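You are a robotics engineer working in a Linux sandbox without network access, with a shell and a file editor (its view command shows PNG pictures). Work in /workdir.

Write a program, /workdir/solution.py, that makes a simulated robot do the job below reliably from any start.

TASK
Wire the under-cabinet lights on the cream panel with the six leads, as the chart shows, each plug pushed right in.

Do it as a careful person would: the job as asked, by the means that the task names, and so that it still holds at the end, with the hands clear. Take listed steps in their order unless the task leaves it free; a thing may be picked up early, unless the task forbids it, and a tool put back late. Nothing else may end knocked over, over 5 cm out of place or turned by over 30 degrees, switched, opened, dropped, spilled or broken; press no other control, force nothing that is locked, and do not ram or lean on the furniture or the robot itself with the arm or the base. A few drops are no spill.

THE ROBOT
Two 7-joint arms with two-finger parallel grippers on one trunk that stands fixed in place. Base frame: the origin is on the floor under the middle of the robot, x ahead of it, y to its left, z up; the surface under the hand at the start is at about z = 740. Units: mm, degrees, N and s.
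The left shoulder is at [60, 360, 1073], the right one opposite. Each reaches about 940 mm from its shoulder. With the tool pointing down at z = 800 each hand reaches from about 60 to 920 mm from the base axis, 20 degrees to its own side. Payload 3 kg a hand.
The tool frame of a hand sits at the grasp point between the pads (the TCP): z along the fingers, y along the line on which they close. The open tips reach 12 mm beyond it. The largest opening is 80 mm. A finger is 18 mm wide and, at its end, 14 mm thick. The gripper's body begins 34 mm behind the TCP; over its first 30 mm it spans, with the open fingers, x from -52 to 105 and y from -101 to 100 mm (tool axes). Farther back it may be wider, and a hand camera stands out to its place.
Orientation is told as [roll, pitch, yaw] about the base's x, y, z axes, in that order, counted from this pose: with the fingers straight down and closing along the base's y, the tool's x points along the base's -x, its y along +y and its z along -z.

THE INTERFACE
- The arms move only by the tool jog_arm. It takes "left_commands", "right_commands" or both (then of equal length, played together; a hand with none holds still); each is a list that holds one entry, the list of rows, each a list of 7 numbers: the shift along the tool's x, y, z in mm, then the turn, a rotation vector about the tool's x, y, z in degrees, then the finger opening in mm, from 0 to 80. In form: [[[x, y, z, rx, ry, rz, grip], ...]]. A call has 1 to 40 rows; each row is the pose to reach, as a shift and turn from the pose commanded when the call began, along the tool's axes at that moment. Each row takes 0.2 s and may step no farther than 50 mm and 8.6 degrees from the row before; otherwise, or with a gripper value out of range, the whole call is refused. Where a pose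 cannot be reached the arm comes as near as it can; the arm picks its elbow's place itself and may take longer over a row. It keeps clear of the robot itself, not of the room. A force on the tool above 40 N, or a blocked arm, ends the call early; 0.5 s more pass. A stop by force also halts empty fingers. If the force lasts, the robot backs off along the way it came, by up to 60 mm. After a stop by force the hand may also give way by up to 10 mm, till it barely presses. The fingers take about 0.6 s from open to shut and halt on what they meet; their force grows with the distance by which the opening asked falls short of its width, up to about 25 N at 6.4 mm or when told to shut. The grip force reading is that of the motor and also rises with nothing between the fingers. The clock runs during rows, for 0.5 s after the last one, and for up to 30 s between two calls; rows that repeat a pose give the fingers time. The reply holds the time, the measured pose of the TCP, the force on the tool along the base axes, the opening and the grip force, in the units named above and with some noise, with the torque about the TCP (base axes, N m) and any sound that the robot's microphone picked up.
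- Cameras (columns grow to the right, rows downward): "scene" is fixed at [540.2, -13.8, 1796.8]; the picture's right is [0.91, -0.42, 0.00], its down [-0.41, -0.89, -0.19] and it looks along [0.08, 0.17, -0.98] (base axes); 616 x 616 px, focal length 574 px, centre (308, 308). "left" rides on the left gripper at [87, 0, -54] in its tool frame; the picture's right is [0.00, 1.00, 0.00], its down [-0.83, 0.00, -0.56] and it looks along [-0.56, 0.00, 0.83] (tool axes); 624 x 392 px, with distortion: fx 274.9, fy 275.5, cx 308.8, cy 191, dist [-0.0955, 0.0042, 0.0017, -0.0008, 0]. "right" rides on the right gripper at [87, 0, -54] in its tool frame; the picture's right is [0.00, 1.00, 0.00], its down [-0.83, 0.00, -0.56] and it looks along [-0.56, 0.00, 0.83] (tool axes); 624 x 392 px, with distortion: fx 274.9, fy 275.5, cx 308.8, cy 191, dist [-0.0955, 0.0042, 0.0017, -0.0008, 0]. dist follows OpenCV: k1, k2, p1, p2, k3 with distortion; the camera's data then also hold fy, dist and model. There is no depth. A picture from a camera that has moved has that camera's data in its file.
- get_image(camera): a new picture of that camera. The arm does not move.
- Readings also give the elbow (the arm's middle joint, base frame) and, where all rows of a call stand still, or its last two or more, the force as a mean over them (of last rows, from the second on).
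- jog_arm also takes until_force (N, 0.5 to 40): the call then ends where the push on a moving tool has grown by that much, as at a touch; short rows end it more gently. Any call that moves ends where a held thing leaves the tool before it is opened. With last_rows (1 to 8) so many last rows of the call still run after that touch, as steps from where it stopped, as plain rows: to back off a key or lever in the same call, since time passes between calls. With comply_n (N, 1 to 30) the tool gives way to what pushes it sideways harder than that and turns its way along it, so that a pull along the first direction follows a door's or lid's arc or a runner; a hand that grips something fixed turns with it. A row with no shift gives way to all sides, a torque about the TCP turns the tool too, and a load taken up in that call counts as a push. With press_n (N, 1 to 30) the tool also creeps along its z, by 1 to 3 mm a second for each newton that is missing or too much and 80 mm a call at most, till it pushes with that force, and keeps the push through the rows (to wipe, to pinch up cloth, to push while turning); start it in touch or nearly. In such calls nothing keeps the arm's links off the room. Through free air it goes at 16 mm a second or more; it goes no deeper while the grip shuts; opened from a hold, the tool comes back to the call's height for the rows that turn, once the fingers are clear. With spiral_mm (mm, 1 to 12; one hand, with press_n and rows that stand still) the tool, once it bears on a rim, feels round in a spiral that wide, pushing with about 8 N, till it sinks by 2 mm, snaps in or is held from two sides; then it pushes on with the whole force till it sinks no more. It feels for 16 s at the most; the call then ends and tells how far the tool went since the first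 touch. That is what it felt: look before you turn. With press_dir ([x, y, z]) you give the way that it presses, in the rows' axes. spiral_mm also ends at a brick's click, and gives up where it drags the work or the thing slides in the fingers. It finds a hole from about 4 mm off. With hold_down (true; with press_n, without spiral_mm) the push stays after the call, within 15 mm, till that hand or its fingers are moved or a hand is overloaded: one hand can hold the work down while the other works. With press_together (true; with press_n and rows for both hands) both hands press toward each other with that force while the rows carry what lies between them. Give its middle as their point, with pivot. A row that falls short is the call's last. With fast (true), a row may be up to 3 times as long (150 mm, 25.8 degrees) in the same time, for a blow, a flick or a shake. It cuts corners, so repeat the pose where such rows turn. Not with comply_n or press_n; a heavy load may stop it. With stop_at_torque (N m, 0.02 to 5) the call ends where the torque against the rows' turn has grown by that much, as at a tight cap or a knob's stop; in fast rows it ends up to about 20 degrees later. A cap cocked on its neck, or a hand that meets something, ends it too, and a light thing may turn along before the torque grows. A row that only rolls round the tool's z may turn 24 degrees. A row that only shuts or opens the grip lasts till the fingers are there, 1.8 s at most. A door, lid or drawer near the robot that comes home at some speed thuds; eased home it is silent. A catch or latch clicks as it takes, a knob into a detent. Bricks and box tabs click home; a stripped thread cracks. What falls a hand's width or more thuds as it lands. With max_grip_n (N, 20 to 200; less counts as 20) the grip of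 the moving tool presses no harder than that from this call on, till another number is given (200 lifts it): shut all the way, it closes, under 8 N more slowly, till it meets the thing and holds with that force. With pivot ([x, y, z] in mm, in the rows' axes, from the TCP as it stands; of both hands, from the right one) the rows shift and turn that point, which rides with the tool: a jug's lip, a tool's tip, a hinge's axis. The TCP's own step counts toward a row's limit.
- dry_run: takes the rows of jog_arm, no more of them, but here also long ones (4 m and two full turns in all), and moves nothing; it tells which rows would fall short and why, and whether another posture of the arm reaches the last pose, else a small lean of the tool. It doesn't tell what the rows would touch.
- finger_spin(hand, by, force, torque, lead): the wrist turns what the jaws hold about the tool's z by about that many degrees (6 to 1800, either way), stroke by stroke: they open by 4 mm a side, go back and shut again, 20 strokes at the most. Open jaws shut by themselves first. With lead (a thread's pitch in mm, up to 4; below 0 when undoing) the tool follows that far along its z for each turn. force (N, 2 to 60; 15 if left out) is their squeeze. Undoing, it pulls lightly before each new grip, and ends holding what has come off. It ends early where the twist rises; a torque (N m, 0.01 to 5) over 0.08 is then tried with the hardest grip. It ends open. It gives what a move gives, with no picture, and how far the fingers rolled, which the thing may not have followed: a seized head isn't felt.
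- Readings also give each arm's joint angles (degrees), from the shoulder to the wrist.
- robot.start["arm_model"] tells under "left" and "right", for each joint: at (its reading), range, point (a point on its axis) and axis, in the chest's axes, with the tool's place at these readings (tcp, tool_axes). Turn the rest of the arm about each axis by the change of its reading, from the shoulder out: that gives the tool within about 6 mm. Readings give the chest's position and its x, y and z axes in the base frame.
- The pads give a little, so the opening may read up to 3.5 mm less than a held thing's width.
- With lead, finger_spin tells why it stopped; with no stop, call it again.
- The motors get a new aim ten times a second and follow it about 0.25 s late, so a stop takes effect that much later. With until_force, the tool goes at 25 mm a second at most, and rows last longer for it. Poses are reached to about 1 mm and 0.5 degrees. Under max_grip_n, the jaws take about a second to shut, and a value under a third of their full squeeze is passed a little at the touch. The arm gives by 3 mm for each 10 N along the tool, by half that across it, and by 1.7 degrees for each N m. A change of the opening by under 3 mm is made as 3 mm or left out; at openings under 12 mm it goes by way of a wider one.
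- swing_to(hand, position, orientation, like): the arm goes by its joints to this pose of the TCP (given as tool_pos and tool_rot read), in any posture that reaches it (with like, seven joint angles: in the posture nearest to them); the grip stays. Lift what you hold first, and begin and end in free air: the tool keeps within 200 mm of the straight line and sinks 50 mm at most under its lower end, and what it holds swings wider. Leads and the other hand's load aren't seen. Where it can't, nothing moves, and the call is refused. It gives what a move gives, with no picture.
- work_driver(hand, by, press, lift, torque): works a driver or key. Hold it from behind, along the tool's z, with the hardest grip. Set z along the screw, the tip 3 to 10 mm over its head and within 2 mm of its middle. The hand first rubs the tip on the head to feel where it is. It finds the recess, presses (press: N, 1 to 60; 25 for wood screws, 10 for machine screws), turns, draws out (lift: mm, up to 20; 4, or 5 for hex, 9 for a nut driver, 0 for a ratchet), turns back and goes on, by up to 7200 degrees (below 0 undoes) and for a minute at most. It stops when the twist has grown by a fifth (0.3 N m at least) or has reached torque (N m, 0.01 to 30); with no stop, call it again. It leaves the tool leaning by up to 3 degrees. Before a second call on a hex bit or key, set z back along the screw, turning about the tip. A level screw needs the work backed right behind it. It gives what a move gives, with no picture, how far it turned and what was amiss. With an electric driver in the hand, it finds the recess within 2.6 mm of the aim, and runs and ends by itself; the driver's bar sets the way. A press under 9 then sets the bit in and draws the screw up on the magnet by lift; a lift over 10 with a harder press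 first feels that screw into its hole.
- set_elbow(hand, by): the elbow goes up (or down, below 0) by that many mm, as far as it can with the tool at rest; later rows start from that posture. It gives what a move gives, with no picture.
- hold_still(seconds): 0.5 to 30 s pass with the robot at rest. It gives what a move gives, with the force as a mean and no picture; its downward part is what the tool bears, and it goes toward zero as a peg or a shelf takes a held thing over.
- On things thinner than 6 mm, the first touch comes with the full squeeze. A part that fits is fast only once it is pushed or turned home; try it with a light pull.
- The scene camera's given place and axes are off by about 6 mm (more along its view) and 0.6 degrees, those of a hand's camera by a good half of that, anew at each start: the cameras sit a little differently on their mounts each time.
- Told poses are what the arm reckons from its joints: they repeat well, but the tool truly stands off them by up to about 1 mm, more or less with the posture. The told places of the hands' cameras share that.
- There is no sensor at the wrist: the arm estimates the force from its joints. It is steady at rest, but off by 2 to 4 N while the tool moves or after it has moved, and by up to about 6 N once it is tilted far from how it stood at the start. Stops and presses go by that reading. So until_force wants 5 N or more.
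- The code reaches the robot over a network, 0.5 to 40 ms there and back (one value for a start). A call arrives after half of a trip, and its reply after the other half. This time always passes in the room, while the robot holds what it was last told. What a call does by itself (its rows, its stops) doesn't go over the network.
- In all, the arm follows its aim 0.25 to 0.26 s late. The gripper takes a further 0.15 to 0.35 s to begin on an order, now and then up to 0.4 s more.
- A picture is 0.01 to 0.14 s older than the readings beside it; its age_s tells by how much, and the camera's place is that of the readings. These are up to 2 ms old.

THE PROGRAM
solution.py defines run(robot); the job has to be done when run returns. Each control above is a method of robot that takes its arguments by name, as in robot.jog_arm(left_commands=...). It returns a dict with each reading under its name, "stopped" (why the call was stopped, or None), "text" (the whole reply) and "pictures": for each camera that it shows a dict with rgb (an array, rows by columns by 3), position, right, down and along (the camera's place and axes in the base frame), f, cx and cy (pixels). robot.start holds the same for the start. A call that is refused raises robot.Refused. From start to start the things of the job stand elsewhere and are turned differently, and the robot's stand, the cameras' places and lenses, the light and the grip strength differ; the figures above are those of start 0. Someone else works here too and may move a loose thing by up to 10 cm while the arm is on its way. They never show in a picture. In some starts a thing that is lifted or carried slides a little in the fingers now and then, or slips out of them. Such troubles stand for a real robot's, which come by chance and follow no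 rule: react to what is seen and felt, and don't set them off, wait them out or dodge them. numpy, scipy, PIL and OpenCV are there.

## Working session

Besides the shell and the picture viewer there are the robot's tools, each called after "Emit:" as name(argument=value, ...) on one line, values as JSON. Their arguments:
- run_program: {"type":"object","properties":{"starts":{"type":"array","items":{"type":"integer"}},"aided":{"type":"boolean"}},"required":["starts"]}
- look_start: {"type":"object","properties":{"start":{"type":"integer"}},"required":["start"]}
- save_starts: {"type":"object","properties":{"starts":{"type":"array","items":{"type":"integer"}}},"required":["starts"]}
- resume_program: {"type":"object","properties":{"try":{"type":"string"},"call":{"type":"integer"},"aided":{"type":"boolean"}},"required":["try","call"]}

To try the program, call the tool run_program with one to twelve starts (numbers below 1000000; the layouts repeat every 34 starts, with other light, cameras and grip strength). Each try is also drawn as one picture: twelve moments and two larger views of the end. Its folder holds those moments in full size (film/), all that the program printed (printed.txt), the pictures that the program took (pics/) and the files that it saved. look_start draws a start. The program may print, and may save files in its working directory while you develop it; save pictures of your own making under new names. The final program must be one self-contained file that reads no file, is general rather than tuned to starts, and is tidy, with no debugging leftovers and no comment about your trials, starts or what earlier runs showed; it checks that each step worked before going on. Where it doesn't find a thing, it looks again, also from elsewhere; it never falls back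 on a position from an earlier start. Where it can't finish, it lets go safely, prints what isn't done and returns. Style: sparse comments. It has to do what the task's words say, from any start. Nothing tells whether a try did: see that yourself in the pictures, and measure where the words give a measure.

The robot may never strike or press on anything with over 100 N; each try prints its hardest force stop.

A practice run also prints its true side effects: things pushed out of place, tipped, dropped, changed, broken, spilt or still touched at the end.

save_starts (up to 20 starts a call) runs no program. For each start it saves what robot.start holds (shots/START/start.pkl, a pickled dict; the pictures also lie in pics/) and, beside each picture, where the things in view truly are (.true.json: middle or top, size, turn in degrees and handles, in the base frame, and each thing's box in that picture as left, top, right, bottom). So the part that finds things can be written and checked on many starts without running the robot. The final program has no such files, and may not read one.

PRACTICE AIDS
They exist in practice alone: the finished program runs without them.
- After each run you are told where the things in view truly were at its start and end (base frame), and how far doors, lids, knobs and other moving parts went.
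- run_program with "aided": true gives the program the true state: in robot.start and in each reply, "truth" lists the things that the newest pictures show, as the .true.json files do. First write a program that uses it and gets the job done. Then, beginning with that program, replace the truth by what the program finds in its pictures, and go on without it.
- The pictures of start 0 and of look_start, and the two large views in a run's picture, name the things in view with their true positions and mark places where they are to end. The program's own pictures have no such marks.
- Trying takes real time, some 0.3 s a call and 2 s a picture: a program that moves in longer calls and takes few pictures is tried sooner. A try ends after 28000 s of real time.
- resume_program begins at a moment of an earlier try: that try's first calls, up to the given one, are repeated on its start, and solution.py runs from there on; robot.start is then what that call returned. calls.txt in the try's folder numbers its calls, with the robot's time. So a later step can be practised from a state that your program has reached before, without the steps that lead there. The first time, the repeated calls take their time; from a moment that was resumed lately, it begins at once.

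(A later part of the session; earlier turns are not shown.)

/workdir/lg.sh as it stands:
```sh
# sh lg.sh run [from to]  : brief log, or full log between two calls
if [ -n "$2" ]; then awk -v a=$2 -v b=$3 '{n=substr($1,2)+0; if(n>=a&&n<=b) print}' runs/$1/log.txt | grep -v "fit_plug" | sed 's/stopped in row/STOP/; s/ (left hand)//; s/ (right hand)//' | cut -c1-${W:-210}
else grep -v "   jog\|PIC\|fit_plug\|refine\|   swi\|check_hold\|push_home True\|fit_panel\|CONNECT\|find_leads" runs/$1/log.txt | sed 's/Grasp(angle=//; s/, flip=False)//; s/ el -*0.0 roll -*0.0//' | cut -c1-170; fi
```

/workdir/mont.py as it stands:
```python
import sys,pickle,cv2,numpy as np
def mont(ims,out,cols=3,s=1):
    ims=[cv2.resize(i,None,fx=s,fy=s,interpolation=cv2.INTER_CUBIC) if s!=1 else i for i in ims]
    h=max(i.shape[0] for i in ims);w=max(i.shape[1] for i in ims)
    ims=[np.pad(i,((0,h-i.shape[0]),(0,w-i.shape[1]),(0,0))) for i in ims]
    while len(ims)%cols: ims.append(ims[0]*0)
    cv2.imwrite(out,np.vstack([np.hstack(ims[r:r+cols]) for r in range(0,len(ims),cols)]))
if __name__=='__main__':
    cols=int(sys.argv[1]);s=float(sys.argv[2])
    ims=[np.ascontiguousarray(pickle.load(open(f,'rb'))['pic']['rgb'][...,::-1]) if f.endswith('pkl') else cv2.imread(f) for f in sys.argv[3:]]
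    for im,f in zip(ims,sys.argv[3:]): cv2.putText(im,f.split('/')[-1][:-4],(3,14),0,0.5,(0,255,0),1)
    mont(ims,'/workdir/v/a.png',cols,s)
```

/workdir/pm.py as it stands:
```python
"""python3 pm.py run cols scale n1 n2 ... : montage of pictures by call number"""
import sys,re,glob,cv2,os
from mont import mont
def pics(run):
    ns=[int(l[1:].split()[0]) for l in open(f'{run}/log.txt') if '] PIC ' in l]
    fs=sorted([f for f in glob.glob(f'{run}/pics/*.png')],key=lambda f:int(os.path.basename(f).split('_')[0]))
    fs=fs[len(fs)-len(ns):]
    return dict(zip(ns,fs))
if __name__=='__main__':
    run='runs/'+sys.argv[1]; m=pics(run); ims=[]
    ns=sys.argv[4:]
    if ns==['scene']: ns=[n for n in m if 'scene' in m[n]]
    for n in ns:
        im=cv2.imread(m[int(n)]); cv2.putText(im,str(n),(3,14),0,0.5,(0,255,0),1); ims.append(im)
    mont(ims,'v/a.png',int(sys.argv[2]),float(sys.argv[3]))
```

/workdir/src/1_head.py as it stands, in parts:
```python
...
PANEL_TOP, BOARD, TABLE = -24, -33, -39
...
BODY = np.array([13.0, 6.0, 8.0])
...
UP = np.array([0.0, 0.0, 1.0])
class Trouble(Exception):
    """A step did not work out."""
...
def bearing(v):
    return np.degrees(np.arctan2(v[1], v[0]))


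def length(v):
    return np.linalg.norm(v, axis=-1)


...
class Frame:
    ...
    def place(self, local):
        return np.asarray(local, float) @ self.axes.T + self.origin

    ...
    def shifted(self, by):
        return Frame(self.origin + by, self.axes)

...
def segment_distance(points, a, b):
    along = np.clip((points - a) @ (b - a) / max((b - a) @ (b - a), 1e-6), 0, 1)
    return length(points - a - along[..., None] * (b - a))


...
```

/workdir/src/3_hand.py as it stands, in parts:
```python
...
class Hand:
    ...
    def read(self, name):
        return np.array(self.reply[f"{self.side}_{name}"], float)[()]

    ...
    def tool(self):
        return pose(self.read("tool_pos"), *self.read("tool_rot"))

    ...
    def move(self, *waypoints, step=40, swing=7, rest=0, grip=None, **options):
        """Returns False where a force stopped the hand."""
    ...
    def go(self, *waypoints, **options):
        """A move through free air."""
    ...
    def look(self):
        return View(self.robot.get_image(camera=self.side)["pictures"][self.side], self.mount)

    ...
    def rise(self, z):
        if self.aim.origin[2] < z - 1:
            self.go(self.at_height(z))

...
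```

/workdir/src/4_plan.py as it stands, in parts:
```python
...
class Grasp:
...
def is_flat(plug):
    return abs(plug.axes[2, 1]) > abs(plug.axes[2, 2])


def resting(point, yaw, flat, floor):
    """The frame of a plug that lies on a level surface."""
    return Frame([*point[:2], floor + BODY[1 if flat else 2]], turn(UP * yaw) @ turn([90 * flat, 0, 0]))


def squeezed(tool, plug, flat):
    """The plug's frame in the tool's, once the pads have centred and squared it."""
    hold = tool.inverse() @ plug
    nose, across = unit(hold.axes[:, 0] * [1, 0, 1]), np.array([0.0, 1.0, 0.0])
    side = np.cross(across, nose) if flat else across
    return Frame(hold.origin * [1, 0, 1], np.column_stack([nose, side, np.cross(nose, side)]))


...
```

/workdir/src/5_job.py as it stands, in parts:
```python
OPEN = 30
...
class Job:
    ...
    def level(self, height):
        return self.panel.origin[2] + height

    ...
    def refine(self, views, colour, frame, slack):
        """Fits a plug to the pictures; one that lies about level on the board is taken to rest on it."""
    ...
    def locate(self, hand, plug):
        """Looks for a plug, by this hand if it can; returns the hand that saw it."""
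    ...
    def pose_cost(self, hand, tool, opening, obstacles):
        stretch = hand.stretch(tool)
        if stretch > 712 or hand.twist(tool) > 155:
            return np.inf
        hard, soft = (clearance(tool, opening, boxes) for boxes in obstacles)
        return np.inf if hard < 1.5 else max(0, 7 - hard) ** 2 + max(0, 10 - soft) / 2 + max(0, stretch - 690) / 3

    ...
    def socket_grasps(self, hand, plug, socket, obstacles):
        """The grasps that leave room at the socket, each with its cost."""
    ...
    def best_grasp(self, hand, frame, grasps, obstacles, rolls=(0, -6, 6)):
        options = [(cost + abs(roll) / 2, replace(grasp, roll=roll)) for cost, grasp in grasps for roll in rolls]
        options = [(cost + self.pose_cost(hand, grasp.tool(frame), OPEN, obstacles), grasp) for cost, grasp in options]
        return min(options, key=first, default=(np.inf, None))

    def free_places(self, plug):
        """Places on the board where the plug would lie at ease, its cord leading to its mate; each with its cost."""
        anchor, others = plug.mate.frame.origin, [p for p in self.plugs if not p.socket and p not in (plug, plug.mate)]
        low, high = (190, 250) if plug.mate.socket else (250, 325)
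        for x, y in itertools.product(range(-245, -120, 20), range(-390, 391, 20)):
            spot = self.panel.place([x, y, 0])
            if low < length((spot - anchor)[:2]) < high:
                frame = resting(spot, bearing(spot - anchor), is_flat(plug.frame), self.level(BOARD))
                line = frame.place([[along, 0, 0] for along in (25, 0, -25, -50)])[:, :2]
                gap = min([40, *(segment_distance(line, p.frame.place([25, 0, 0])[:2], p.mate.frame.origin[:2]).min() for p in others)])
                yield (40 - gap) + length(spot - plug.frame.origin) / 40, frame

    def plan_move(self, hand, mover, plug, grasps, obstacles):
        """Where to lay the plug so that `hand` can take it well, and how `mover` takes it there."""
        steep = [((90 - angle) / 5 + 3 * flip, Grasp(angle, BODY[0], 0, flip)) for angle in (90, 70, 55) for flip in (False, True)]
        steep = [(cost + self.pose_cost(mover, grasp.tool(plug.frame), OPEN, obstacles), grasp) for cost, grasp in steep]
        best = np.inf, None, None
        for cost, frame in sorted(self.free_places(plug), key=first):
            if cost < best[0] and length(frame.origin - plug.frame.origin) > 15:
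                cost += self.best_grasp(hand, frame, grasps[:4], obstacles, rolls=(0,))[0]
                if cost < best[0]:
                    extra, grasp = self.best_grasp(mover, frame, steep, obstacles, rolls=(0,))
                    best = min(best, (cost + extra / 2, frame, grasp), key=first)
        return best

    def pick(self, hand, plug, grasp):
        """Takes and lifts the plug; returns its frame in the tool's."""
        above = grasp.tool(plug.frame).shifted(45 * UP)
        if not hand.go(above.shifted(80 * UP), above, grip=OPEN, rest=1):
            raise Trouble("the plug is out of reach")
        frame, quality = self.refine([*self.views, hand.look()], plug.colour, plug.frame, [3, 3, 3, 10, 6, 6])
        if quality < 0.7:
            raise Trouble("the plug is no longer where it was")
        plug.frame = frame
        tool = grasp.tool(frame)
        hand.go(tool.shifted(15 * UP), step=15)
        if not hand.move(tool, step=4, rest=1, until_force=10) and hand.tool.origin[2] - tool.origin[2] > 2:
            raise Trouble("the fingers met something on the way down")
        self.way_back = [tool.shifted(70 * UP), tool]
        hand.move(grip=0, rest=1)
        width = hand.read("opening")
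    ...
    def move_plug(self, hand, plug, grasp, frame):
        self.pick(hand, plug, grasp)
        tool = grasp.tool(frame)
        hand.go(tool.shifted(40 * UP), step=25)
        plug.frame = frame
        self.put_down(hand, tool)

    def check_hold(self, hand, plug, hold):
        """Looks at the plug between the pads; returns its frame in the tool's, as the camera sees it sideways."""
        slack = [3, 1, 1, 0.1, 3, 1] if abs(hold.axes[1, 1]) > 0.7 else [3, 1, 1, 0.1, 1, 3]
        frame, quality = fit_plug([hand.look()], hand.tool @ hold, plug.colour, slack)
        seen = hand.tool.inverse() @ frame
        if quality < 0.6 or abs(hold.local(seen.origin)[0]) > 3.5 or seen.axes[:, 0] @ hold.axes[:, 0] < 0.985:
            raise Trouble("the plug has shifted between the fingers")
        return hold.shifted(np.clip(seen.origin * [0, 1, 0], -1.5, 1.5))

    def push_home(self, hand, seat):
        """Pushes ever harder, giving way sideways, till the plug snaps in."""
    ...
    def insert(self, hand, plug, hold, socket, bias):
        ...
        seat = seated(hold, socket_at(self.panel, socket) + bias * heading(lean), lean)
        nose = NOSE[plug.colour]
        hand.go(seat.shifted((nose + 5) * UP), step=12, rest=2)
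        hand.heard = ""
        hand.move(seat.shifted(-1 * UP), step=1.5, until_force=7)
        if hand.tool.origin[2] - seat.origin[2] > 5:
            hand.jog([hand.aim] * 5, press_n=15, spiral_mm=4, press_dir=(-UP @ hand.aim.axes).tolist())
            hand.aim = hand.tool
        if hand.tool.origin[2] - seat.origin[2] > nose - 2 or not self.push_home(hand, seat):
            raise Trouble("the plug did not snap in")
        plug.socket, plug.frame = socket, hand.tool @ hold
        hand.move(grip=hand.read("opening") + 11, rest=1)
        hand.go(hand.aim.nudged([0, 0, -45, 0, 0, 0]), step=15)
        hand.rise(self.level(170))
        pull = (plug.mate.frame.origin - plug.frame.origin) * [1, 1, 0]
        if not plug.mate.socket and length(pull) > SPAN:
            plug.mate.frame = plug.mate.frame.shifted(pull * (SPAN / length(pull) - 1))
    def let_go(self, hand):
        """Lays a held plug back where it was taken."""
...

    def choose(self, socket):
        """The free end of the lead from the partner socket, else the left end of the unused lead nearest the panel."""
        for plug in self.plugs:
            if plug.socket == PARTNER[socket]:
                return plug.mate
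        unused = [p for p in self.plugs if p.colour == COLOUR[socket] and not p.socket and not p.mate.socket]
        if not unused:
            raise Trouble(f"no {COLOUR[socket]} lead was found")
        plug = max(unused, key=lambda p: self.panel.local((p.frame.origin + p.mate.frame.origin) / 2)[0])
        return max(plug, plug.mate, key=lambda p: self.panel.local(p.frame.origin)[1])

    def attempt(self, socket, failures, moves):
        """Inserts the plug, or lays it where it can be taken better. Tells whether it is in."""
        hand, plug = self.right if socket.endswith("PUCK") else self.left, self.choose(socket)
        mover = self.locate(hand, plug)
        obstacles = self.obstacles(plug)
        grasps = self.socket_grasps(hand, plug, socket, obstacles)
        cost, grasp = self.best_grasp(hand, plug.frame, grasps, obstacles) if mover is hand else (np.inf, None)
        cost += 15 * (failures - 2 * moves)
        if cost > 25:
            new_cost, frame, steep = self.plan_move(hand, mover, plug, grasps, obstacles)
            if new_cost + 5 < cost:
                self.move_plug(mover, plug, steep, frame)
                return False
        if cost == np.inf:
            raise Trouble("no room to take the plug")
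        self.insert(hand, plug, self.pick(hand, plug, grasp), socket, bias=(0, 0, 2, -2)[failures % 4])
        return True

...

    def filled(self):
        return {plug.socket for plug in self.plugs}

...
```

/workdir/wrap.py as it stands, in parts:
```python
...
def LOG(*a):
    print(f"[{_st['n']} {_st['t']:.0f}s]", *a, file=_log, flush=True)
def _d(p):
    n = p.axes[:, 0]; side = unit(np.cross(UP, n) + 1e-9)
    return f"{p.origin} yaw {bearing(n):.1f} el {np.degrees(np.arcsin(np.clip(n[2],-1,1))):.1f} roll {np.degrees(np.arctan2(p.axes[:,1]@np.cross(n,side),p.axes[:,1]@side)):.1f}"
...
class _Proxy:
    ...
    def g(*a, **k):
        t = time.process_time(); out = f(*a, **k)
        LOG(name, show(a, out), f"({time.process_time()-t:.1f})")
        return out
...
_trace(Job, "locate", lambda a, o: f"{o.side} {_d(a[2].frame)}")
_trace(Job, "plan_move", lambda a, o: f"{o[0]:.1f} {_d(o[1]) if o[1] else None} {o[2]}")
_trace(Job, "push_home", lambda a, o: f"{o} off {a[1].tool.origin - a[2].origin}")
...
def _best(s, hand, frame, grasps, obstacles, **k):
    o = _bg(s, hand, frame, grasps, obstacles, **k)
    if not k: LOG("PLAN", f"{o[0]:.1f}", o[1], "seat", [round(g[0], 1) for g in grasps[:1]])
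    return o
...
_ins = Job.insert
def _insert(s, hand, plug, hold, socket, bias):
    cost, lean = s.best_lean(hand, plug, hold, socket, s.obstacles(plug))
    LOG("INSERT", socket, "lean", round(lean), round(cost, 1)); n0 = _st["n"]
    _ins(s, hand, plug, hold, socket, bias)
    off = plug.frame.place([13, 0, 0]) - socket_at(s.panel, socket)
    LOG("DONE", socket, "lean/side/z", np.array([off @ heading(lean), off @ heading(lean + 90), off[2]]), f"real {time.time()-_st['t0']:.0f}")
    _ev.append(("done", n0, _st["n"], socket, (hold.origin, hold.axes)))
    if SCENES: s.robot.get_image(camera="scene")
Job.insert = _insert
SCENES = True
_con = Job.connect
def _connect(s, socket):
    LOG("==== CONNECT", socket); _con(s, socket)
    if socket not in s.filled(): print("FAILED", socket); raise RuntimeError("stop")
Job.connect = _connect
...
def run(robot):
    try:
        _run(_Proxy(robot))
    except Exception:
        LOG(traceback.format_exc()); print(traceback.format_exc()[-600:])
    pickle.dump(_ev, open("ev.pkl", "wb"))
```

```bash
cd /workdir; sh lg.sh 014_start0 | head -32; sh lg.sh 014_start4 | head -18; python3 pm.py 014_start0 2 1.4 $(grep "PIC" runs/014_start0/log.txt | tail -2 | awk '{print substr($1,2)}') $(grep "PIC scene" runs/014_start0/log.txt | awk '{print substr($1,2)}')
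```

```text
[36 59s] locate left [674.8  79.6 753.4] yaw 90.1 (0.4)
[36 59s] PLAN 36.9 36, back=24, roll=0 seat [np.float64(12.7)]
[36 59s] plan_move 76.6 [569.6  46.6 753.4] yaw 109.3 90, back=np.float64(13.0), roll=0 (0.1)
[42 69s] INSERT SPLITTER C lean 90 11.0
[57 92s] DONE SPLITTER C lean/side/z [ 0.2 -0.6 -1. ] real 100
[62 96s] locate left [622.6  79.5 753.3] yaw 90.2 (0.4)
[62 96s] PLAN 4.0 45, back=21, roll=0 seat [np.float64(2.8)]
[68 106s] INSERT SPLITTER B lean 90 2.4
[77 123s] TROUBLE the plug did not snap in
[90 140s] locate left [626.2  97.8 753.4] yaw 108.1 (0.4)
[90 140s] PLAN 5.7 45, back=24, roll=0 seat [np.float64(2.8)]
[96 150s] INSERT SPLITTER B lean 90 2.2
[112 180s] DONE SPLITTER B lean/side/z [-0.9 -1.2  1. ] real 244
[120 191s] locate right [ 685.1 -153.   756.1] yaw -140.6 el -5.6 roll -0.4 (0.6)
[120 191s] PLAN inf 41, back=21, roll=0 seat [np.float64(1.4)]
[120 191s] plan_move inf None None (0.0)
[120 191s] TROUBLE no room to take the plug
[125 195s] locate right [ 684.9 -153.   755.9] yaw -140.4 el -5.6 roll -0.4 (0.5)
[125 195s] PLAN inf 41, back=21, roll=0 seat [np.float64(1.4)]
[125 195s] plan_move inf None None (0.0)
[125 195s] TROUBLE no room to take the plug
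[130 199s] locate right [ 684.9 -153.2  755.9] yaw -140.6 el -5.5 roll -0.6 (0.5)
[130 199s] PLAN inf 41, back=21, roll=0 seat [np.float64(1.4)]
[130 199s] plan_move inf None None (0.0)
[130 199s] TROUBLE no room to take the plug
[135 203s] locate right [ 684.7 -153.1  756.5] yaw -140.5 el -6.1 roll -0.5 (0.4)
[135 203s] PLAN inf 41, back=21, roll=0 seat [np.float64(1.4)]
[135 203s] plan_move inf None None (0.0)
[135 203s] TROUBLE no room to take the plug
[140 207s] locate right [ 685.  -153.   755.5] yaw -140.5 el -5.4 roll -0.1 (0.4)
[140 207s] PLAN inf 41, back=21, roll=0 seat [np.float64(1.4)]
[140 207s] plan_move inf None None (0.0)
[37 62s] locate left [674.9 128.6 753.7] yaw 90.4 (0.5)
[37 62s] PLAN 26.5 36, back=24, roll=0 seat [np.float64(8.1)]
[37 62s] plan_move 29.6 [669.4  96.3 753.7] yaw 91.2 90, back=np.float64(13.0), roll=0 (0.1)
[43 72s] INSERT SPLITTER C lean 90 5.7
[57 102s] DONE SPLITTER C lean/side/z [-0.6  0.4  0.4] real 113
[62 106s] locate left [622.6 128.6 753.5] yaw 90.1 (0.4)
[62 106s] PLAN 1.1 41, back=21, roll=0 seat [np.float64(0.6)]
[68 115s] INSERT SPLITTER B lean 90 0.3
[84 139s] DONE SPLITTER B lean/side/z [0.1 0.6 1. ] real 174
[92 150s] locate right [659.9 -97.8 754.1] yaw -138.0 (0.5)
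[92 150s] PLAN inf 41, back=21, roll=0 seat [np.float64(5.2)]
[92 150s] plan_move inf None None (0.0)
[92 150s] TROUBLE no room to take the plug
[97 154s] locate right [659.9 -97.9 754.1] yaw -137.5 (0.3)
[97 154s] PLAN inf 41, back=21, roll=0 seat [np.float64(5.2)]
[97 154s] plan_move inf None None (0.0)
[97 154s] TROUBLE no room to take the plug
[102 158s] locate right [659.8 -97.9 754.1] yaw -137.7 (0.4)
```

View /workdir/v/a.png

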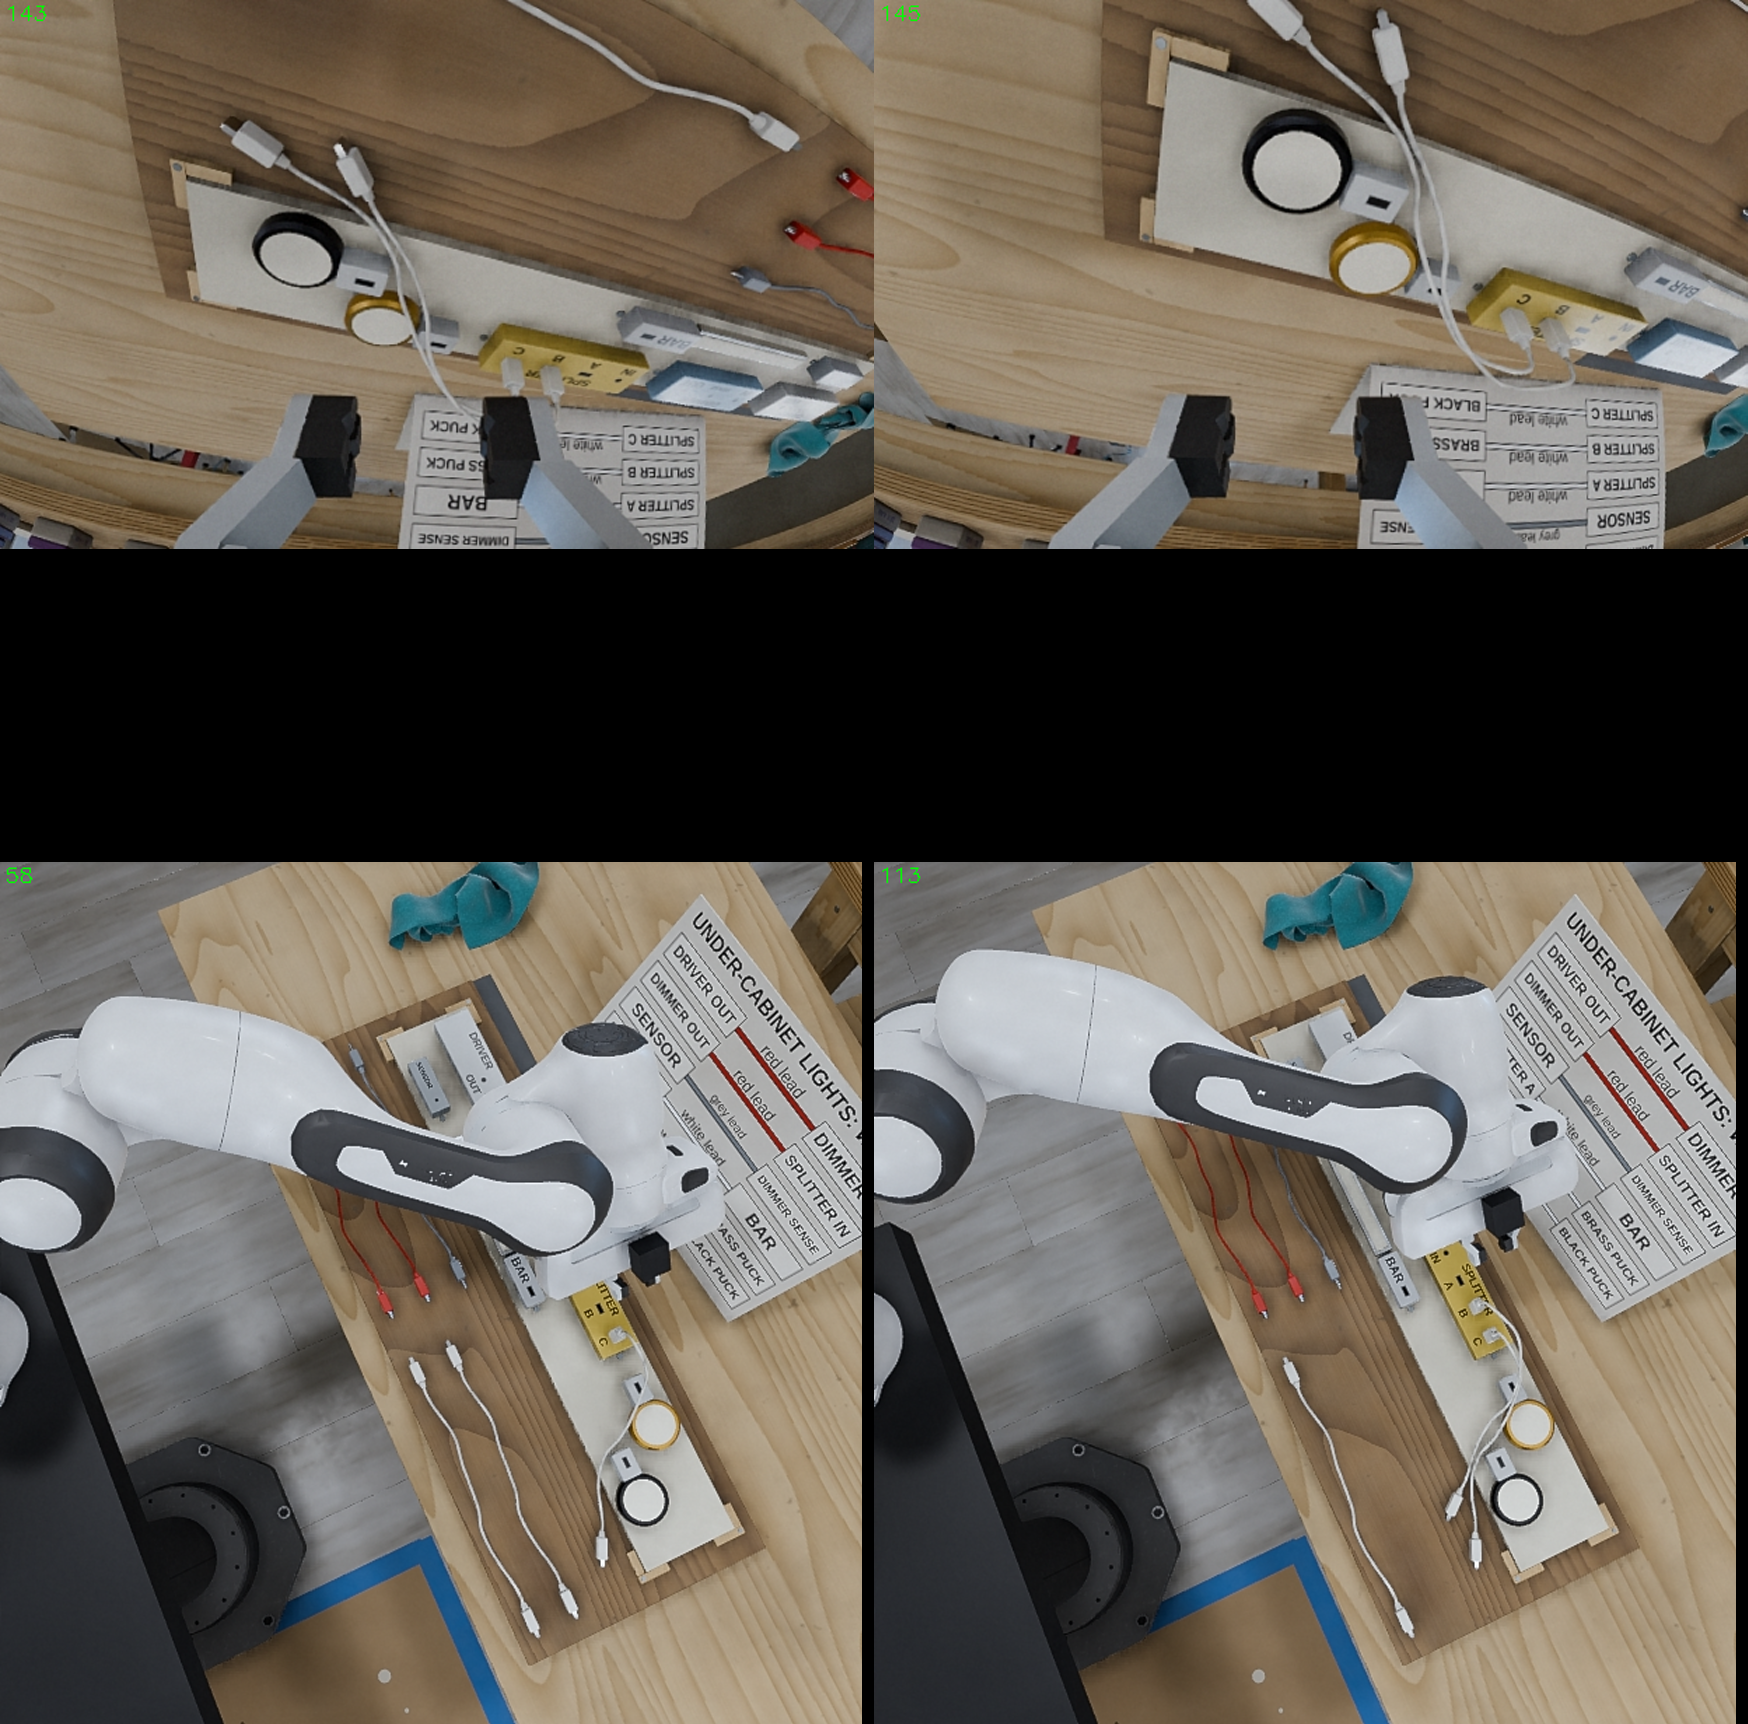

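```bash
cd /workdir; W=190 sh lg.sh 014_start0 62 86 | sed 's/ q \[[^]]*\]//'; grep -h "spiral" runs/014_start*/log.txt | sed 's/ q \[[^]]*\]//; s/stopped in row 5 (left hand)//' | cut -c1-260
```

```text
[62 96s] PIC left
[62 96s] refine white [622.6  79.5 753.3] yaw 90.2 el 0.0 roll -0.0 q 1.18 (0.1)
[62 96s] refine white [622.9  79.4 753. ] yaw 88.4 el -2.5 roll 70.0 q 0.04 (0.0)
[62 96s] locate left [622.6  79.5 753.3] yaw 90.2 el 0.0 roll -0.0 (0.4)
[62 96s] PLAN 4.0 Grasp(angle=45, back=21, roll=0, flip=False) seat [np.float64(2.8)]
[63 100s]    jog l 15  [622.8, 71.6, 809.2] [0.0, 45.0, -89.8] F [0.7, 1.4, -0.2] o 30.2   
[64 100s] PIC left
[64 100s] refine white [622.7  79.5 753.3] yaw 90.1 el 0.0 roll -0.0 q 1.14 (0.1)
[65 102s]    jog l 3  [622.9, 71.5, 779.3] [0.0, 45.0, -89.7] F [1.0, 0.4, 0.0] o 30.2   
[66 103s]    jog l 5 {'until_force': 10} [622.9, 71.4, 764.1] [0.0, 45.0, -89.8] F [0.9, 0.2, 0.3] o 30.2   
[67 104s]    jog l 2  [623.0, 71.4, 764.2] [0.0, 45.0, -89.8] F [1.1, 0.2, 0.3] o 11.4   
[68 106s]    jog l 4  [622.6, 72.3, 804.2] [0.0, 45.0, -89.8] F [1.6, 1.2, -1.8] o 11.4   
[68 106s] INSERT SPLITTER B lean 90 2.4
[69 106s] PIC left
[69 106s] check_hold [-2.  -0.  13.5] ang 45.0 -> y 0.7 (0.1)
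[70 110s]    jog l 15  [691.6, 66.6, 874.2] [0.0, -45.2, -90.3] F [0.2, -1.3, -0.3] o 11.2   
[71 112s]    jog l 9  [815.7, 65.9, 874.2] [0.0, -45.1, -90.3] F [-1.1, -3.0, 0.1] o 11.2   
[72 112s] PIC left
[73 113s]    jog l 4  [814.8, 65.2, 839.4] [0.0, -45.1, -90.3] F [-0.9, -1.3, 0.9] o 11.2   
[74 113s] PIC left
[74 113s] fit_panel [816.  134.5 778.4] -0.14 [2.02, 1.97, -6.79, -0.52, 0.49, 0.12] 3 ['SPLITTER B', 'SPLITTER A', 'SPLITTER B'] (0.3)
[75 115s]    jog l 5  [815.5, 65.4, 813.5] [0.0, -45.1, -90.3] F [-0.8, -1.6, -0.1] o 11.2   
[76 117s]    jog l 10 {'until_force': 7} [815.2, 65.5, 808.6] [0.0, -45.1, -90.3] F [0.3, -1.7, 0.0] o 11.2 STOP 7: the force on the tool changed by as much as
[77 123s]    jog l 5 {'press_n': 15, 'spiral_mm': 4} [813.7, 66.5, 808.1] [1.3, -45.4, -91.5] F [1.5, -1.7, 0.9] o 11.2 STOP 5: it sank and bears again, or is 
[77 123s] TROUBLE the plug did not snap in
[78 127s]    jog l 20  [643.5, 71.0, 846.1] [0.3, 17.5, -90.0] F [0.9, 0.4, -0.2] o 11.2   
[79 129s]    jog l 4  [623.3, 72.1, 834.5] [0.0, 44.9, -90.2] F [-0.1, 0.7, -1.5] o 11.2   
[80 130s]    jog l 3  [623.0, 72.1, 778.4] [0.0, 44.9, -90.2] F [-0.4, 0.8, -0.7] o 11.2   
[81 131s]    jog l 4 {'until_force': 8} [623.2, 72.2, 771.7] [0.0, 44.8, -90.2] F [0.4, 0.0, -0.3] o 11.2 STOP 4: the force on the tool changed by as much as 
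[82 132s]    jog l 2  [623.1, 72.2, 771.6] [0.0, 44.8, -90.2] F [0.3, -0.1, -0.4] o 30.2   
[83 133s]    jog l 2  [622.1, 72.2, 811.5] [-0.1, 44.8, -90.2] F [0.9, 1.4, -1.3] o 30.2   
[84 134s]    jog l 1  [622.2, 71.9, 811.6] [0.0, 44.8, -90.2] F [1.3, 1.4, -1.0] o 30.2   
[85 135s]    jog l 3  [623.0, 72.7, 919.2] [-0.1, 44.7, -90.3] F [1.1, 1.5, -1.3] o 30.2   
[86 136s]    jog l 1  [622.9, 72.3, 920.1] [0.0, 44.8, -90.2] F [0.9, 0.5, -0.3] o 30.2   
[51 85s]    jog l 5 {'press_n': 15, 'spiral_mm': 4} [815.7, 26.8, 800.9] [-0.2, -39.1, -90.2] F [0.3, -0.3, 1.5] o 11.4 : it sank and bears again, or is held from two sides; the comm snap [0.3, 1.7, -7.7]
[77 123s]    jog l 5 {'press_n': 15, 'spiral_mm': 4} [813.7, 66.5, 808.1] [1.3, -45.4, -91.5] F [1.5, -1.7, 0.9] o 11.2 : it sank and bears again, or is held from two sides; the comm  [-1.5, 1.1, -0.5]
[105 172s]    jog l 5 {'press_n': 15, 'spiral_mm': 4} [816.6, 65.4, 806.8] [-1.6, -45.6, -89.7] F [-0.6, -1.8, 1.4] o 11.4 : it sank and bears again, or is held from two sides; the comm  [1.3, 0.8, -2.1]
[52 95s]    jog l 5 {'press_n': 15, 'spiral_mm': 4} [813.6, 75.0, 802.9] [1.3, -37.7, -90.5] F [2.2, -1.3, 4.2] o 11.1 : it sank and bears again, or is held from two sides; the comm snap [-1.4, 0.4, -5.6]
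[77 131s]    jog l 5 {'press_n': 15, 'spiral_mm': 4} [813.1, 113.8, 804.2] [1.4, -41.5, -91.5] F [2.2, -0.4, 2.0] o 11.1 : it sank and bears again, or is held from two sides; the comm  [-1.3, 0.1, -1.2]
```

```bash
cd /workdir; cat > ed.py <<'E'
def sub(f,a,b):
    s=open(f).read(); assert s.count(a)==1,(f,a,s.count(a)); open(f,'w').write(s.replace(a,b))
def between(f,a,b,new):
    s=open(f).read(); i=s.index(a); j=s.index(b,i); open(f,'w').write(s[:i]+new+s[j:])
J='/workdir/src/5_job.py'; H='/workdir/src/3_hand.py'; P='/workdir/src/4_plan.py'; V='/workdir/src/2_vision.py'; K='/workdir/src/1_head.py'; W='/workdir/wrap.py'
E
python3 - <<'E'
from ed import *
between(J,'    def free_places','    def check_hold','''    def free_places(self, plug):
        """Places on the board for the plug, clear of the other leads and easy on its own cord; each with its cost."""
        anchor, others = plug.mate.frame.origin, [p for p in self.plugs if not p.socket and p not in (plug, plug.mate)]
        low, high = (205, 250) if plug.mate.socket else (270, 330)
        for x, y, bend in itertools.product(range(-245, -120, 15), range(-390, 391, 15), range(-48, 49, 12)):
            spot = self.panel.place([x, y, 0])
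            if low < length((spot - anchor)[:2]) < high:
                frame = resting(spot, bearing(spot - anchor) + bend, is_flat(plug.frame), self.level(BOARD))
                line = frame.place([[along, 0, 0] for along in (25, 0, -25, -50)])[:, :2]
                gap = min([40, *(segment_distance(line, p.frame.place([25, 0, 0])[:2], p.mate.frame.origin[:2]).min() for p in others)])
                yield 40 - gap + length(spot - plug.frame.origin) / 40 + abs(bend) / 6, frame

    def plan_move(self, hand, mover, plug, grasps, obstacles):
        """How `mover` takes the plug from above, where it lays it, and how `hand` takes it there."""
        steep = [((90 - angle) / 5 + 10 * flip, Grasp(angle, 15, 0, flip)) for angle in (90, 70, 55) for flip in (False, True)]
        steep = [(cost + self.pose_cost(mover, grasp.tool(plug.frame), OPEN, obstacles), grasp) for cost, grasp in steep]
        best = np.inf, None, None, None
        for place_cost, frame in sorted(self.free_places(plug), key=first):
            if place_cost < best[0]:
                cost, grasp = self.best_grasp(hand, frame, grasps[:4], obstacles, rolls=(0,))
                if place_cost + cost < best[0]:
                    extra, lift = self.best_grasp(mover, frame, steep, obstacles, rolls=(0,))
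                    best = min(best, (place_cost + cost + extra / 2, lift, frame, grasp), key=first)
        return best

    def see(self, hand, plug, views):
        """Measures the plug once more, with a new picture."""
        frame, quality = self.refine([*views, hand.look()], plug.colour, plug.frame, [4, 4, 4, 10, 8, 8])
        if quality < 0.7:
            raise Trouble("the plug is no longer where it was")
        plug.frame = frame

    def pick(self, hand, plug, grasp):
        above = grasp.tool(plug.frame).shifted(45 * UP)
        if not hand.go(above.shifted(80 * UP), above, grip=OPEN, rest=1):
            raise Trouble("the plug is out of reach")
        self.see(hand, plug, self.views)
        hand.go(grasp.tool(plug.frame).shifted(15 * UP), step=15)
        return self.take(hand, plug, grasp.tool(plug.frame))

    def take(self, hand, plug, tool):
        """Closes on the plug and lifts it; returns its frame in the tool's."""
        if not hand.move(tool, step=4, rest=1, until_force=10) and length(hand.tool.origin - tool.origin) > 2.5:
            raise Trouble("the fingers met something on the way down")
        self.way_back = [tool.shifted(70 * UP), tool]
        hand.move(grip=0, rest=1)
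        width, flat = hand.read("opening"), is_flat(plug.frame)
        if abs(width - 2 * BODY[2 if flat else 1] + 0.7) > 1.3:
            raise Trouble(f"the fingers closed to {width:.1f} mm")
        hold = squeezed(hand.tool, plug.frame, flat)
        hand.go(hand.aim.shifted(40 * UP), step=15, rest=1)
        return hold

    def put_down(self, hand, tool, opening):
        hand.go(tool.shifted(12 * UP), step=20)
        hand.move(tool, step=3, rest=1, until_force=9)
        hand.move(grip=opening, rest=1)

    def move_plug(self, hand, plug, lift, frame):
        """Carries the plug to a better place, and leaves it loose between the fingers."""
        self.pick(hand, plug, lift)
        hand.go(lift.tool(frame).shifted(35 * UP), step=25)
        plug.frame = frame
        self.put_down(hand, lift.tool(frame), hand.read("opening") + 5)

    def regrasp(self, hand, plug, lift, grasp):
        """Tilts the hand about the plug, which the fingers keep from springing round, and takes it anew."""
        view = hand.look()
        way = [Grasp(*numbers).tool(plug.frame) for numbers in np.linspace((lift.angle, lift.back), (grasp.angle, grasp.back), 4)]
        hand.go(*way, swing=5, rest=1)
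        self.see(hand, plug, [view])
        plug.frame = hand.tool @ squeezed(hand.tool, plug.frame, is_flat(plug.frame))
        return self.take(hand, plug, grasp.tool(plug.frame))

''')
sub(J,'''        if hand.tool.origin[2] - seat.origin[2] > nose - 2 or not self.push_home(hand, seat):''','''        if not self.push_home(hand, seat):''')
between(J,'''            self.put_down(hand, tool)
        hand.move(grip=max''','    def choose','''            self.put_down(hand, tool, OPEN)
        hand.move(grip=max(hand.grip, OPEN))
        hand.rise(self.level(140))

''')
between(J,'    def attempt','    def filled','''    def attempt(self, socket, failures):
        hand, plug = self.right if socket.endswith("PUCK") else self.left, self.choose(socket)
        mover = self.locate(hand, plug)
        obstacles = self.obstacles(plug)
        grasps = self.socket_grasps(hand, plug, socket, obstacles)
        cost, grasp = self.best_grasp(hand, plug.frame, grasps, obstacles) if mover is hand else (np.inf, None)
        cost += 25 * (failures % 3 == 2)
        detour = self.plan_move(hand, mover, plug, grasps, obstacles) if cost > 20 else [np.inf]
        if detour[0] + 5 < cost:
            _, lift, frame, grasp = detour
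            self.move_plug(mover, plug, lift, frame)
            if mover is not hand or lift.flip:
                return self.let_go(mover)
            hold = self.regrasp(hand, plug, lift, grasp)
        elif cost < np.inf:
            hold = self.pick(hand, plug, grasp)
        else:
            raise Trouble("no room to take the plug")
        self.insert(hand, plug, hold, socket, bias=(0, 0, 2, -2)[failures % 4])

    def connect(self, socket):
        for failures in range(7):
            if socket in self.filled():
                return
            try:
                self.attempt(socket, failures)
            except Trouble as trouble:
                print(f"{socket}: {trouble}")
                self.let_go(self.active)

''')
sub(W,'''f"{o[0]:.1f} {_d(o[1]) if o[1] else None} {o[2]}")''','''f"{o[0]:.1f} {_d(o[2]) if o[1] else None} {o[1]} {o[3]}")''')
sub(W,'''[round(g[0], 1) for g in grasps[:1]])''','''[round(float(g[0]), 1) for g in grasps[:1]])''')
sub(W,'''    _ins(s, hand, plug, hold, socket, bias)
''','''    try: _ins(s, hand, plug, hold, socket, bias)
    except Trouble: hand.look(); raise
''')
sub(W,'''print("FAILED", socket); raise RuntimeError("stop")''','''print("FAILED", socket); raise KeyboardInterrupt''')
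sub(W,'''    except Exception:
        LOG(trace''','''    except KeyboardInterrupt: pass
    except Exception:
        LOG(trace''')
sub(W,'SCENES = True','SCENES = False')
E
sh build.sh
```

```text
(no output)
```

Emit:
run_program(starts=[0,4], aided=true)

```text
start 0: the program ran to its end; ended at 648 s after 434 calls; force stops 0; side effects: none; picture: runs/015_start0/film.png
truly, at the start (base frame, mm): red supply lead middle [570.0, 345.0, 749.0]; red supply plug middle [570.0, 511.0, 754.0], turned -75.0 degrees; red supply plug middle [570.0, 179.0, 754.0], turned -52.0 degrees; red supply lead middle [622.0, 345.0, 749.0]; red supply plug middle [622.0, 511.0, 754.0], turned -75.0 degrees; red supply plug middle [622.0, 179.0, 754.0], turned -53.0 degrees; grey sensor lead middle [674.0, 345.0, 749.0]; grey sensor plug middle [674.0, 513.0, 754.0], turned -79.0 degrees; grey sensor plug middle [674.0, 177.0, 754.0], turned -57.0 degrees; white lamp lead middle [570.0, -85.0, 749.0]; white lamp plug middle [570.0, 80.0, 754.0], turned -71.0 degrees; white lamp plug middle [570.0, -250.0, 754.0], turned -59.0 degrees; white lamp lead middle [622.0, -85.0, 749.0]; white lamp plug middle [622.0, 80.0, 754.0], turned -71.0 degrees; white lamp plug middle [622.0, -250.0, 754.0], turned -59.0 degrees; white lamp lead middle [674.0, -85.0, 749.0]
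truly, at the end (base frame, mm): red supply plug middle [569.0, 511.0, 754.0], turned -104.0 degrees; red supply plug middle [569.0, 180.0, 754.0], turned -37.0 degrees; red supply lead middle [621.0, 345.0, 749.0]; red supply plug middle [621.0, 511.0, 754.0], turned -104.0 degrees; red supply plug middle [621.0, 180.0, 754.0], turned -41.0 degrees; grey sensor lead middle [674.0, 345.0, 749.0]; grey sensor plug middle [673.0, 513.0, 754.0], turned -126.0 degrees; grey sensor plug middle [673.0, 177.0, 754.0], turned -65.0 degrees; white lamp lead middle [736.0, 16.0, 788.0]; white lamp plug middle [813.0, 93.0, 791.0], turned -90.0 degrees; white lamp plug middle [592.0, -30.0, 754.0], turned -19.0 degrees; white lamp lead middle [821.0, -14.0, 875.0]; white lamp plug middle [813.0, 55.0, 791.0], turned -90.0 degrees; white lamp plug middle [810.0, -57.0, 791.0], turned -90.0 degrees; white lamp lead middle [787.0, -70.0, 869.0]; white lamp plug middle [813.0, 15.0, 791.0], turned -90.0 degrees
BRASS PUCK: the plug is no longer where it was
BLACK PUCK: the plug is no longer where it was
BLACK PUCK: the plug did not snap in
BLACK PUCK: the plug is no longer where it was
BAR: the plug is no longer where it was
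BAR: the plug has shifted between the fingers
BAR: the plug is no longer where it was
BAR: the plug has shifted between the fingers
BAR: the plug did not snap in
BAR: the plug is no longer where it was
BAR: the plug is no longer where it was
FAILED BAR

start 4: the program ran to its end; ended at 319 s after 219 calls; force stops 0; side effects: none; picture: runs/015_start4/film.png
truly, at the start (base frame, mm): red supply lead middle [570.0, 395.0, 749.0]; red supply plug middle [570.0, 561.0, 754.0], turned -75.0 degrees; red supply plug middle [570.0, 229.0, 754.0], turned -53.0 degrees; red supply lead middle [622.0, 395.0, 749.0]; red supply plug middle [622.0, 561.0, 754.0], turned -75.0 degrees; red supply plug middle [622.0, 229.0, 754.0], turned -53.0 degrees; grey sensor lead middle [674.0, 395.0, 749.0]; grey sensor plug middle [674.0, 563.0, 754.0], turned -79.0 degrees; grey sensor plug middle [674.0, 227.0, 754.0], turned -57.0 degrees; white lamp lead middle [570.0, -35.0, 749.0]; white lamp plug middle [570.0, 130.0, 754.0], turned -71.0 degrees; white lamp plug middle [570.0, -201.0, 754.0], turned -59.0 degrees; white lamp lead middle [622.0, -35.0, 749.0]; white lamp plug middle [622.0, 130.0, 754.0], turned -71.0 degrees; white lamp plug middle [622.0, -201.0, 754.0], turned -59.0 degrees; white lamp lead middle [674.0, -35.0, 749.0]
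truly, at the end (base frame, mm): red supply lead middle [570.0, 395.0, 749.0]; red supply plug middle [570.0, 561.0, 754.0], turned -92.0 degrees; red supply plug middle [570.0, 229.0, 754.0], turned -38.0 degrees; red supply lead middle [622.0, 395.0, 749.0]; red supply plug middle [622.0, 561.0, 754.0], turned -91.0 degrees; red supply plug middle [622.0, 229.0, 754.0], turned -40.0 degrees; grey sensor lead middle [674.0, 395.0, 749.0]; grey sensor plug middle [674.0, 563.0, 754.0], turned -117.0 degrees; grey sensor plug middle [674.0, 227.0, 754.0], turned -34.0 degrees; white lamp lead middle [570.0, -35.0, 749.0]; white lamp plug middle [570.0, 130.0, 754.0], turned -90.0 degrees; white lamp plug middle [570.0, -201.0, 754.0], turned -73.0 degrees; white lamp lead middle [756.0, 8.0, 789.0]; white lamp plug middle [816.0, 104.0, 791.0], turned -91.0 degrees; white lamp plug middle [651.0, -104.0, 754.0], turned 2.0 degrees; white lamp lead middle [767.0, -37.0, 794.0]
BRASS PUCK: the plug is no longer where it was
BRASS PUCK: the plug is no longer where it was
BRASS PUCK: the plug is no longer where it was
BRASS PUCK: the plug is no longer where it was
BRASS PUCK: the plug is no longer where it was
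BRASS PUCK: the plug is no longer where it was
BRASS PUCK: the plug is no longer where it was
FAILED BRASS PUCK
```

```bash
cd /workdir; W=170 sh lg.sh 015_start4 88 125 | sed 's/ q \[[^]]*\]//'; awk '{n=substr($1,2)+0; if(n>=92&&n<=112) print}' runs/015_start4/log.txt | grep fit_plug | cut -c1-150 | tail -6
```

```text
[88 148s] PIC right
[89 150s]    jog r 4  [729.3, -139.8, 937.0] [0.1, -10.0, 21.8] F [2.5, 0.1, -0.4] o 30.3   
[90 150s] PIC right
[90 150s] refine white [661.5 -98.5 755. ] yaw -138.2 el 0.0 roll -0.0 q 1.19 (0.1)
[90 150s] refine white [662.2 -99.6 757.1] yaw -136.5 el 2.1 roll 79.2 q 0.46 (0.1)
[90 150s] refine white [ 685.8 -161.6  755. ] yaw -116.8 el 0.0 roll -0.0 q 1.15 (0.1)
[90 150s] refine white [ 687.2 -162.1  753. ] yaw -112.2 el -6.1 roll 109.5 q 0.35 (0.0)
[90 150s] locate right [661.5 -98.5 755. ] yaw -138.2 el 0.0 roll -0.0 (0.7)
[90 150s] PLAN inf Grasp(angle=41, back=21, roll=0, flip=False) seat [5.8]
[90 150s] plan_move 12.5 [661.  -85.5 755. ] yaw -93.5 el 0.0 roll -0.0 Grasp(angle=90, back=15, roll=0, flip=False) Grasp(angle=41, back=21, roll=0, flip=False) (0.6)
[91 153s]    jog r 7  [663.0, -97.6, 807.8] [-0.1, 0.1, 41.7] F [2.6, -0.5, 0.0] o 30.3   
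[92 153s] PIC right
[92 153s] refine white [661.7 -98.4 755. ] yaw -138.3 el 0.0 roll -0.0 q 1.19 (0.2)
[93 154s]    jog r 3  [663.3, -97.2, 778.4] [-0.1, 0.1, 41.7] F [1.5, -0.5, 1.1] o 30.3   
[94 156s]    jog r 5 {'until_force': 10} [663.0, -97.3, 762.6] [-0.1, 0.1, 41.7] F [1.5, 0.2, 0.9] o 30.3   
[95 157s]    jog r 2  [663.0, -97.3, 762.6] [-0.1, 0.1, 41.7] F [1.5, 0.1, 0.9] o 11.1   
[96 158s]    jog r 4  [663.2, -97.3, 803.2] [-0.1, 0.1, 41.7] F [1.5, -0.2, -1.0] o 11.1   
[97 160s]    jog r 7  [661.0, -83.8, 798.3] [0.1, 0.1, 86.4] F [2.4, -0.6, -0.1] o 11.1   
[98 161s]    jog r 2  [661.4, -84.0, 775.4] [0.0, 0.1, 86.3] F [1.9, -0.1, -0.2] o 11.1   
[99 162s]    jog r 5 {'until_force': 9} [661.3, -83.8, 762.9] [0.1, 0.1, 86.3] F [1.2, 0.2, 0.3] o 11.1   
[100 164s]    jog r 2  [661.3, -83.8, 763.0] [0.1, 0.1, 86.3] F [1.1, 0.2, 0.5] o 15.9   
[101 164s] PIC right
[102 167s]    jog r 14  [661.1, -77.5, 766.2] [0.1, 49.2, 86.4] F [0.6, -1.0, -0.7] o 15.9   
[103 167s] PIC right
[103 167s] refine white [659.7 -87.1 755. ] yaw -108.7 el 0.0 roll -0.0 q 0.07 (0.2)
[103 167s] TROUBLE the plug is no longer where it was
[104 168s]    jog r 1  [661.3, -77.7, 766.1] [0.1, 49.2, 86.4] F [0.3, -0.5, -1.3] o 30.0   
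[105 170s]    jog r 4  [661.8, -77.7, 919.2] [-0.1, 49.2, 86.4] F [2.0, 0.5, 0.3] o 30.0   
[106 174s]    jog r 14  [610.0, -58.8, 936.9] [0.0, -10.2, 24.4] F [1.7, -0.1, -1.0] o 30.0   
[107 174s] PIC right
[108 175s]    jog r 4  [711.7, -111.7, 936.5] [0.0, -10.1, 24.5] F [1.2, -0.9, 2.0] o 30.0   
[109 175s] PIC right
[109 175s] refine white [ 651.1 -101.4  755. ] yaw -132.1 el 0.0 roll -0.0 q 1.10 (0.1)
[109 175s] refine white [ 653.3 -101.7  750.8] yaw -126.5 el -12.0 roll 111.8 q 0.32 (0.0)
[109 175s] locate right [ 651.1 -101.4  755. ] yaw -132.1 el 0.0 roll -0.0 (0.4)
[109 175s] PLAN 36.2 Grasp(angle=50, back=24, roll=6, flip=False) seat [5.8]
[109 175s] plan_move 12.6 [661.  -85.5 755. ] yaw -93.5 el 0.0 roll -0.0 Grasp(angle=90, back=15, roll=0, flip=False) Grasp(angle=41, back=21, roll=0, flip=False) (0.5)
[110 179s]    jog r 7  [652.2, -100.1, 808.0] [0.2, -0.1, 47.9] F [2.0, -0.1, -1.6] o 30.0   
[111 179s] PIC right
[111 179s] refine white [ 651.2 -101.4  755. ] yaw -132.2 el 0.0 roll -0.0 q 1.10 (0.1)
[112 180s]    jog r 3  [652.8, -99.7, 778.4] [0.2, -0.1, 47.9] F [1.2, 1.0, 1.1] o 30.0   
[113 182s]    jog r 5 {'until_force': 10} [652.7, -99.6, 763.1] [0.2, -0.1, 47.9] F [2.0, 0.8, -0.9] o 30.0   
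[114 183s]    jog r 2  [652.6, -99.6, 763.1] [0.2, -0.1, 47.9] F [1.9, 0.7, -1.0] o 11.1   
[115 184s]    jog r 4  [652.3, -100.0, 803.4] [0.2, -0.1, 47.9] F [1.7, 1.0, -2.3] o 11.1   
[116 186s]    jog r 6  [661.0, -83.7, 798.0] [-0.3, 0.0, 86.3] F [2.5, 0.3, -1.6] o 11.1   
[117 187s]    jog r 2  [661.4, -83.8, 775.3] [-0.2, 0.0, 86.7] F [2.5, 0.5, 0.5] o 11.1   
[118 188s]    jog r 5 {'until_force': 9} [661.6, -83.6, 763.3] [-0.2, 0.0, 86.7] F [2.4, 1.4, 0.2] o 11.1   
[119 190s]    jog r 2  [661.6, -83.6, 763.2] [-0.2, 0.0, 86.7] F [2.4, 1.5, 0.3] o 15.9   
[120 190s] PIC right
[121 193s]    jog r 14  [661.5, -77.5, 766.3] [-0.2, 49.0, 86.2] F [1.0, 1.0, -0.1] o 15.9   
[122 193s] PIC right
[122 193s] refine white [659.6 -86.2 755. ] yaw -108.0 el 0.0 roll -0.0 q 0.39 (0.2)
[122 193s] TROUBLE the plug is no longer where it was
[123 194s]    jog r 1  [661.4, -77.5, 766.2] [-0.2, 49.0, 86.2] F [1.0, 0.9, -0.3] o 30.0   
[124 196s]    jog r 4  [661.6, -77.8, 920.6] [-0.2, 48.9, 86.3] F [0.9, 1.4, -0.5] o 30.0   
[125 199s]    jog r 14  [610.5, -59.0, 937.8] [0.0, -10.1, 24.3] F [2.1, -0.2, 1.9] o 30.0   
[103 167s] fit_plug [101, 103] white [659.7 -87.1 755. ] yaw -108.7 el 0.0 roll -0.0 q 0.04 (0.1)
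[109 175s] fit_plug [107, 109] white [ 651.2 -101.4  754.8] yaw -132.0 el -0.6 roll -0.4 q 1.10 (0.0)
[109 175s] fit_plug [107, 109] white [ 651.1 -101.4  755. ] yaw -132.1 el 0.0 roll -0.0 q 1.07 (0.0)
[109 175s] fit_plug [107, 109] white [ 653.3 -101.7  750.8] yaw -126.5 el -12.0 roll 111.8 q 0.32 (0.0)
[111 179s] fit_plug [107, 109, 111] white [ 651.2 -101.4  755. ] yaw -132.1 el -1.2 roll -0.5 q 1.10 (0.1)
[111 179s] fit_plug [107, 109, 111] white [ 651.2 -101.4  755. ] yaw -132.2 el 0.0 roll -0.0 q 1.07 (0.1)
```

```bash
cd /workdir; python3 pm.py 015_start4 2 1.3 92 101 103 107
```

```text
(no output)
```

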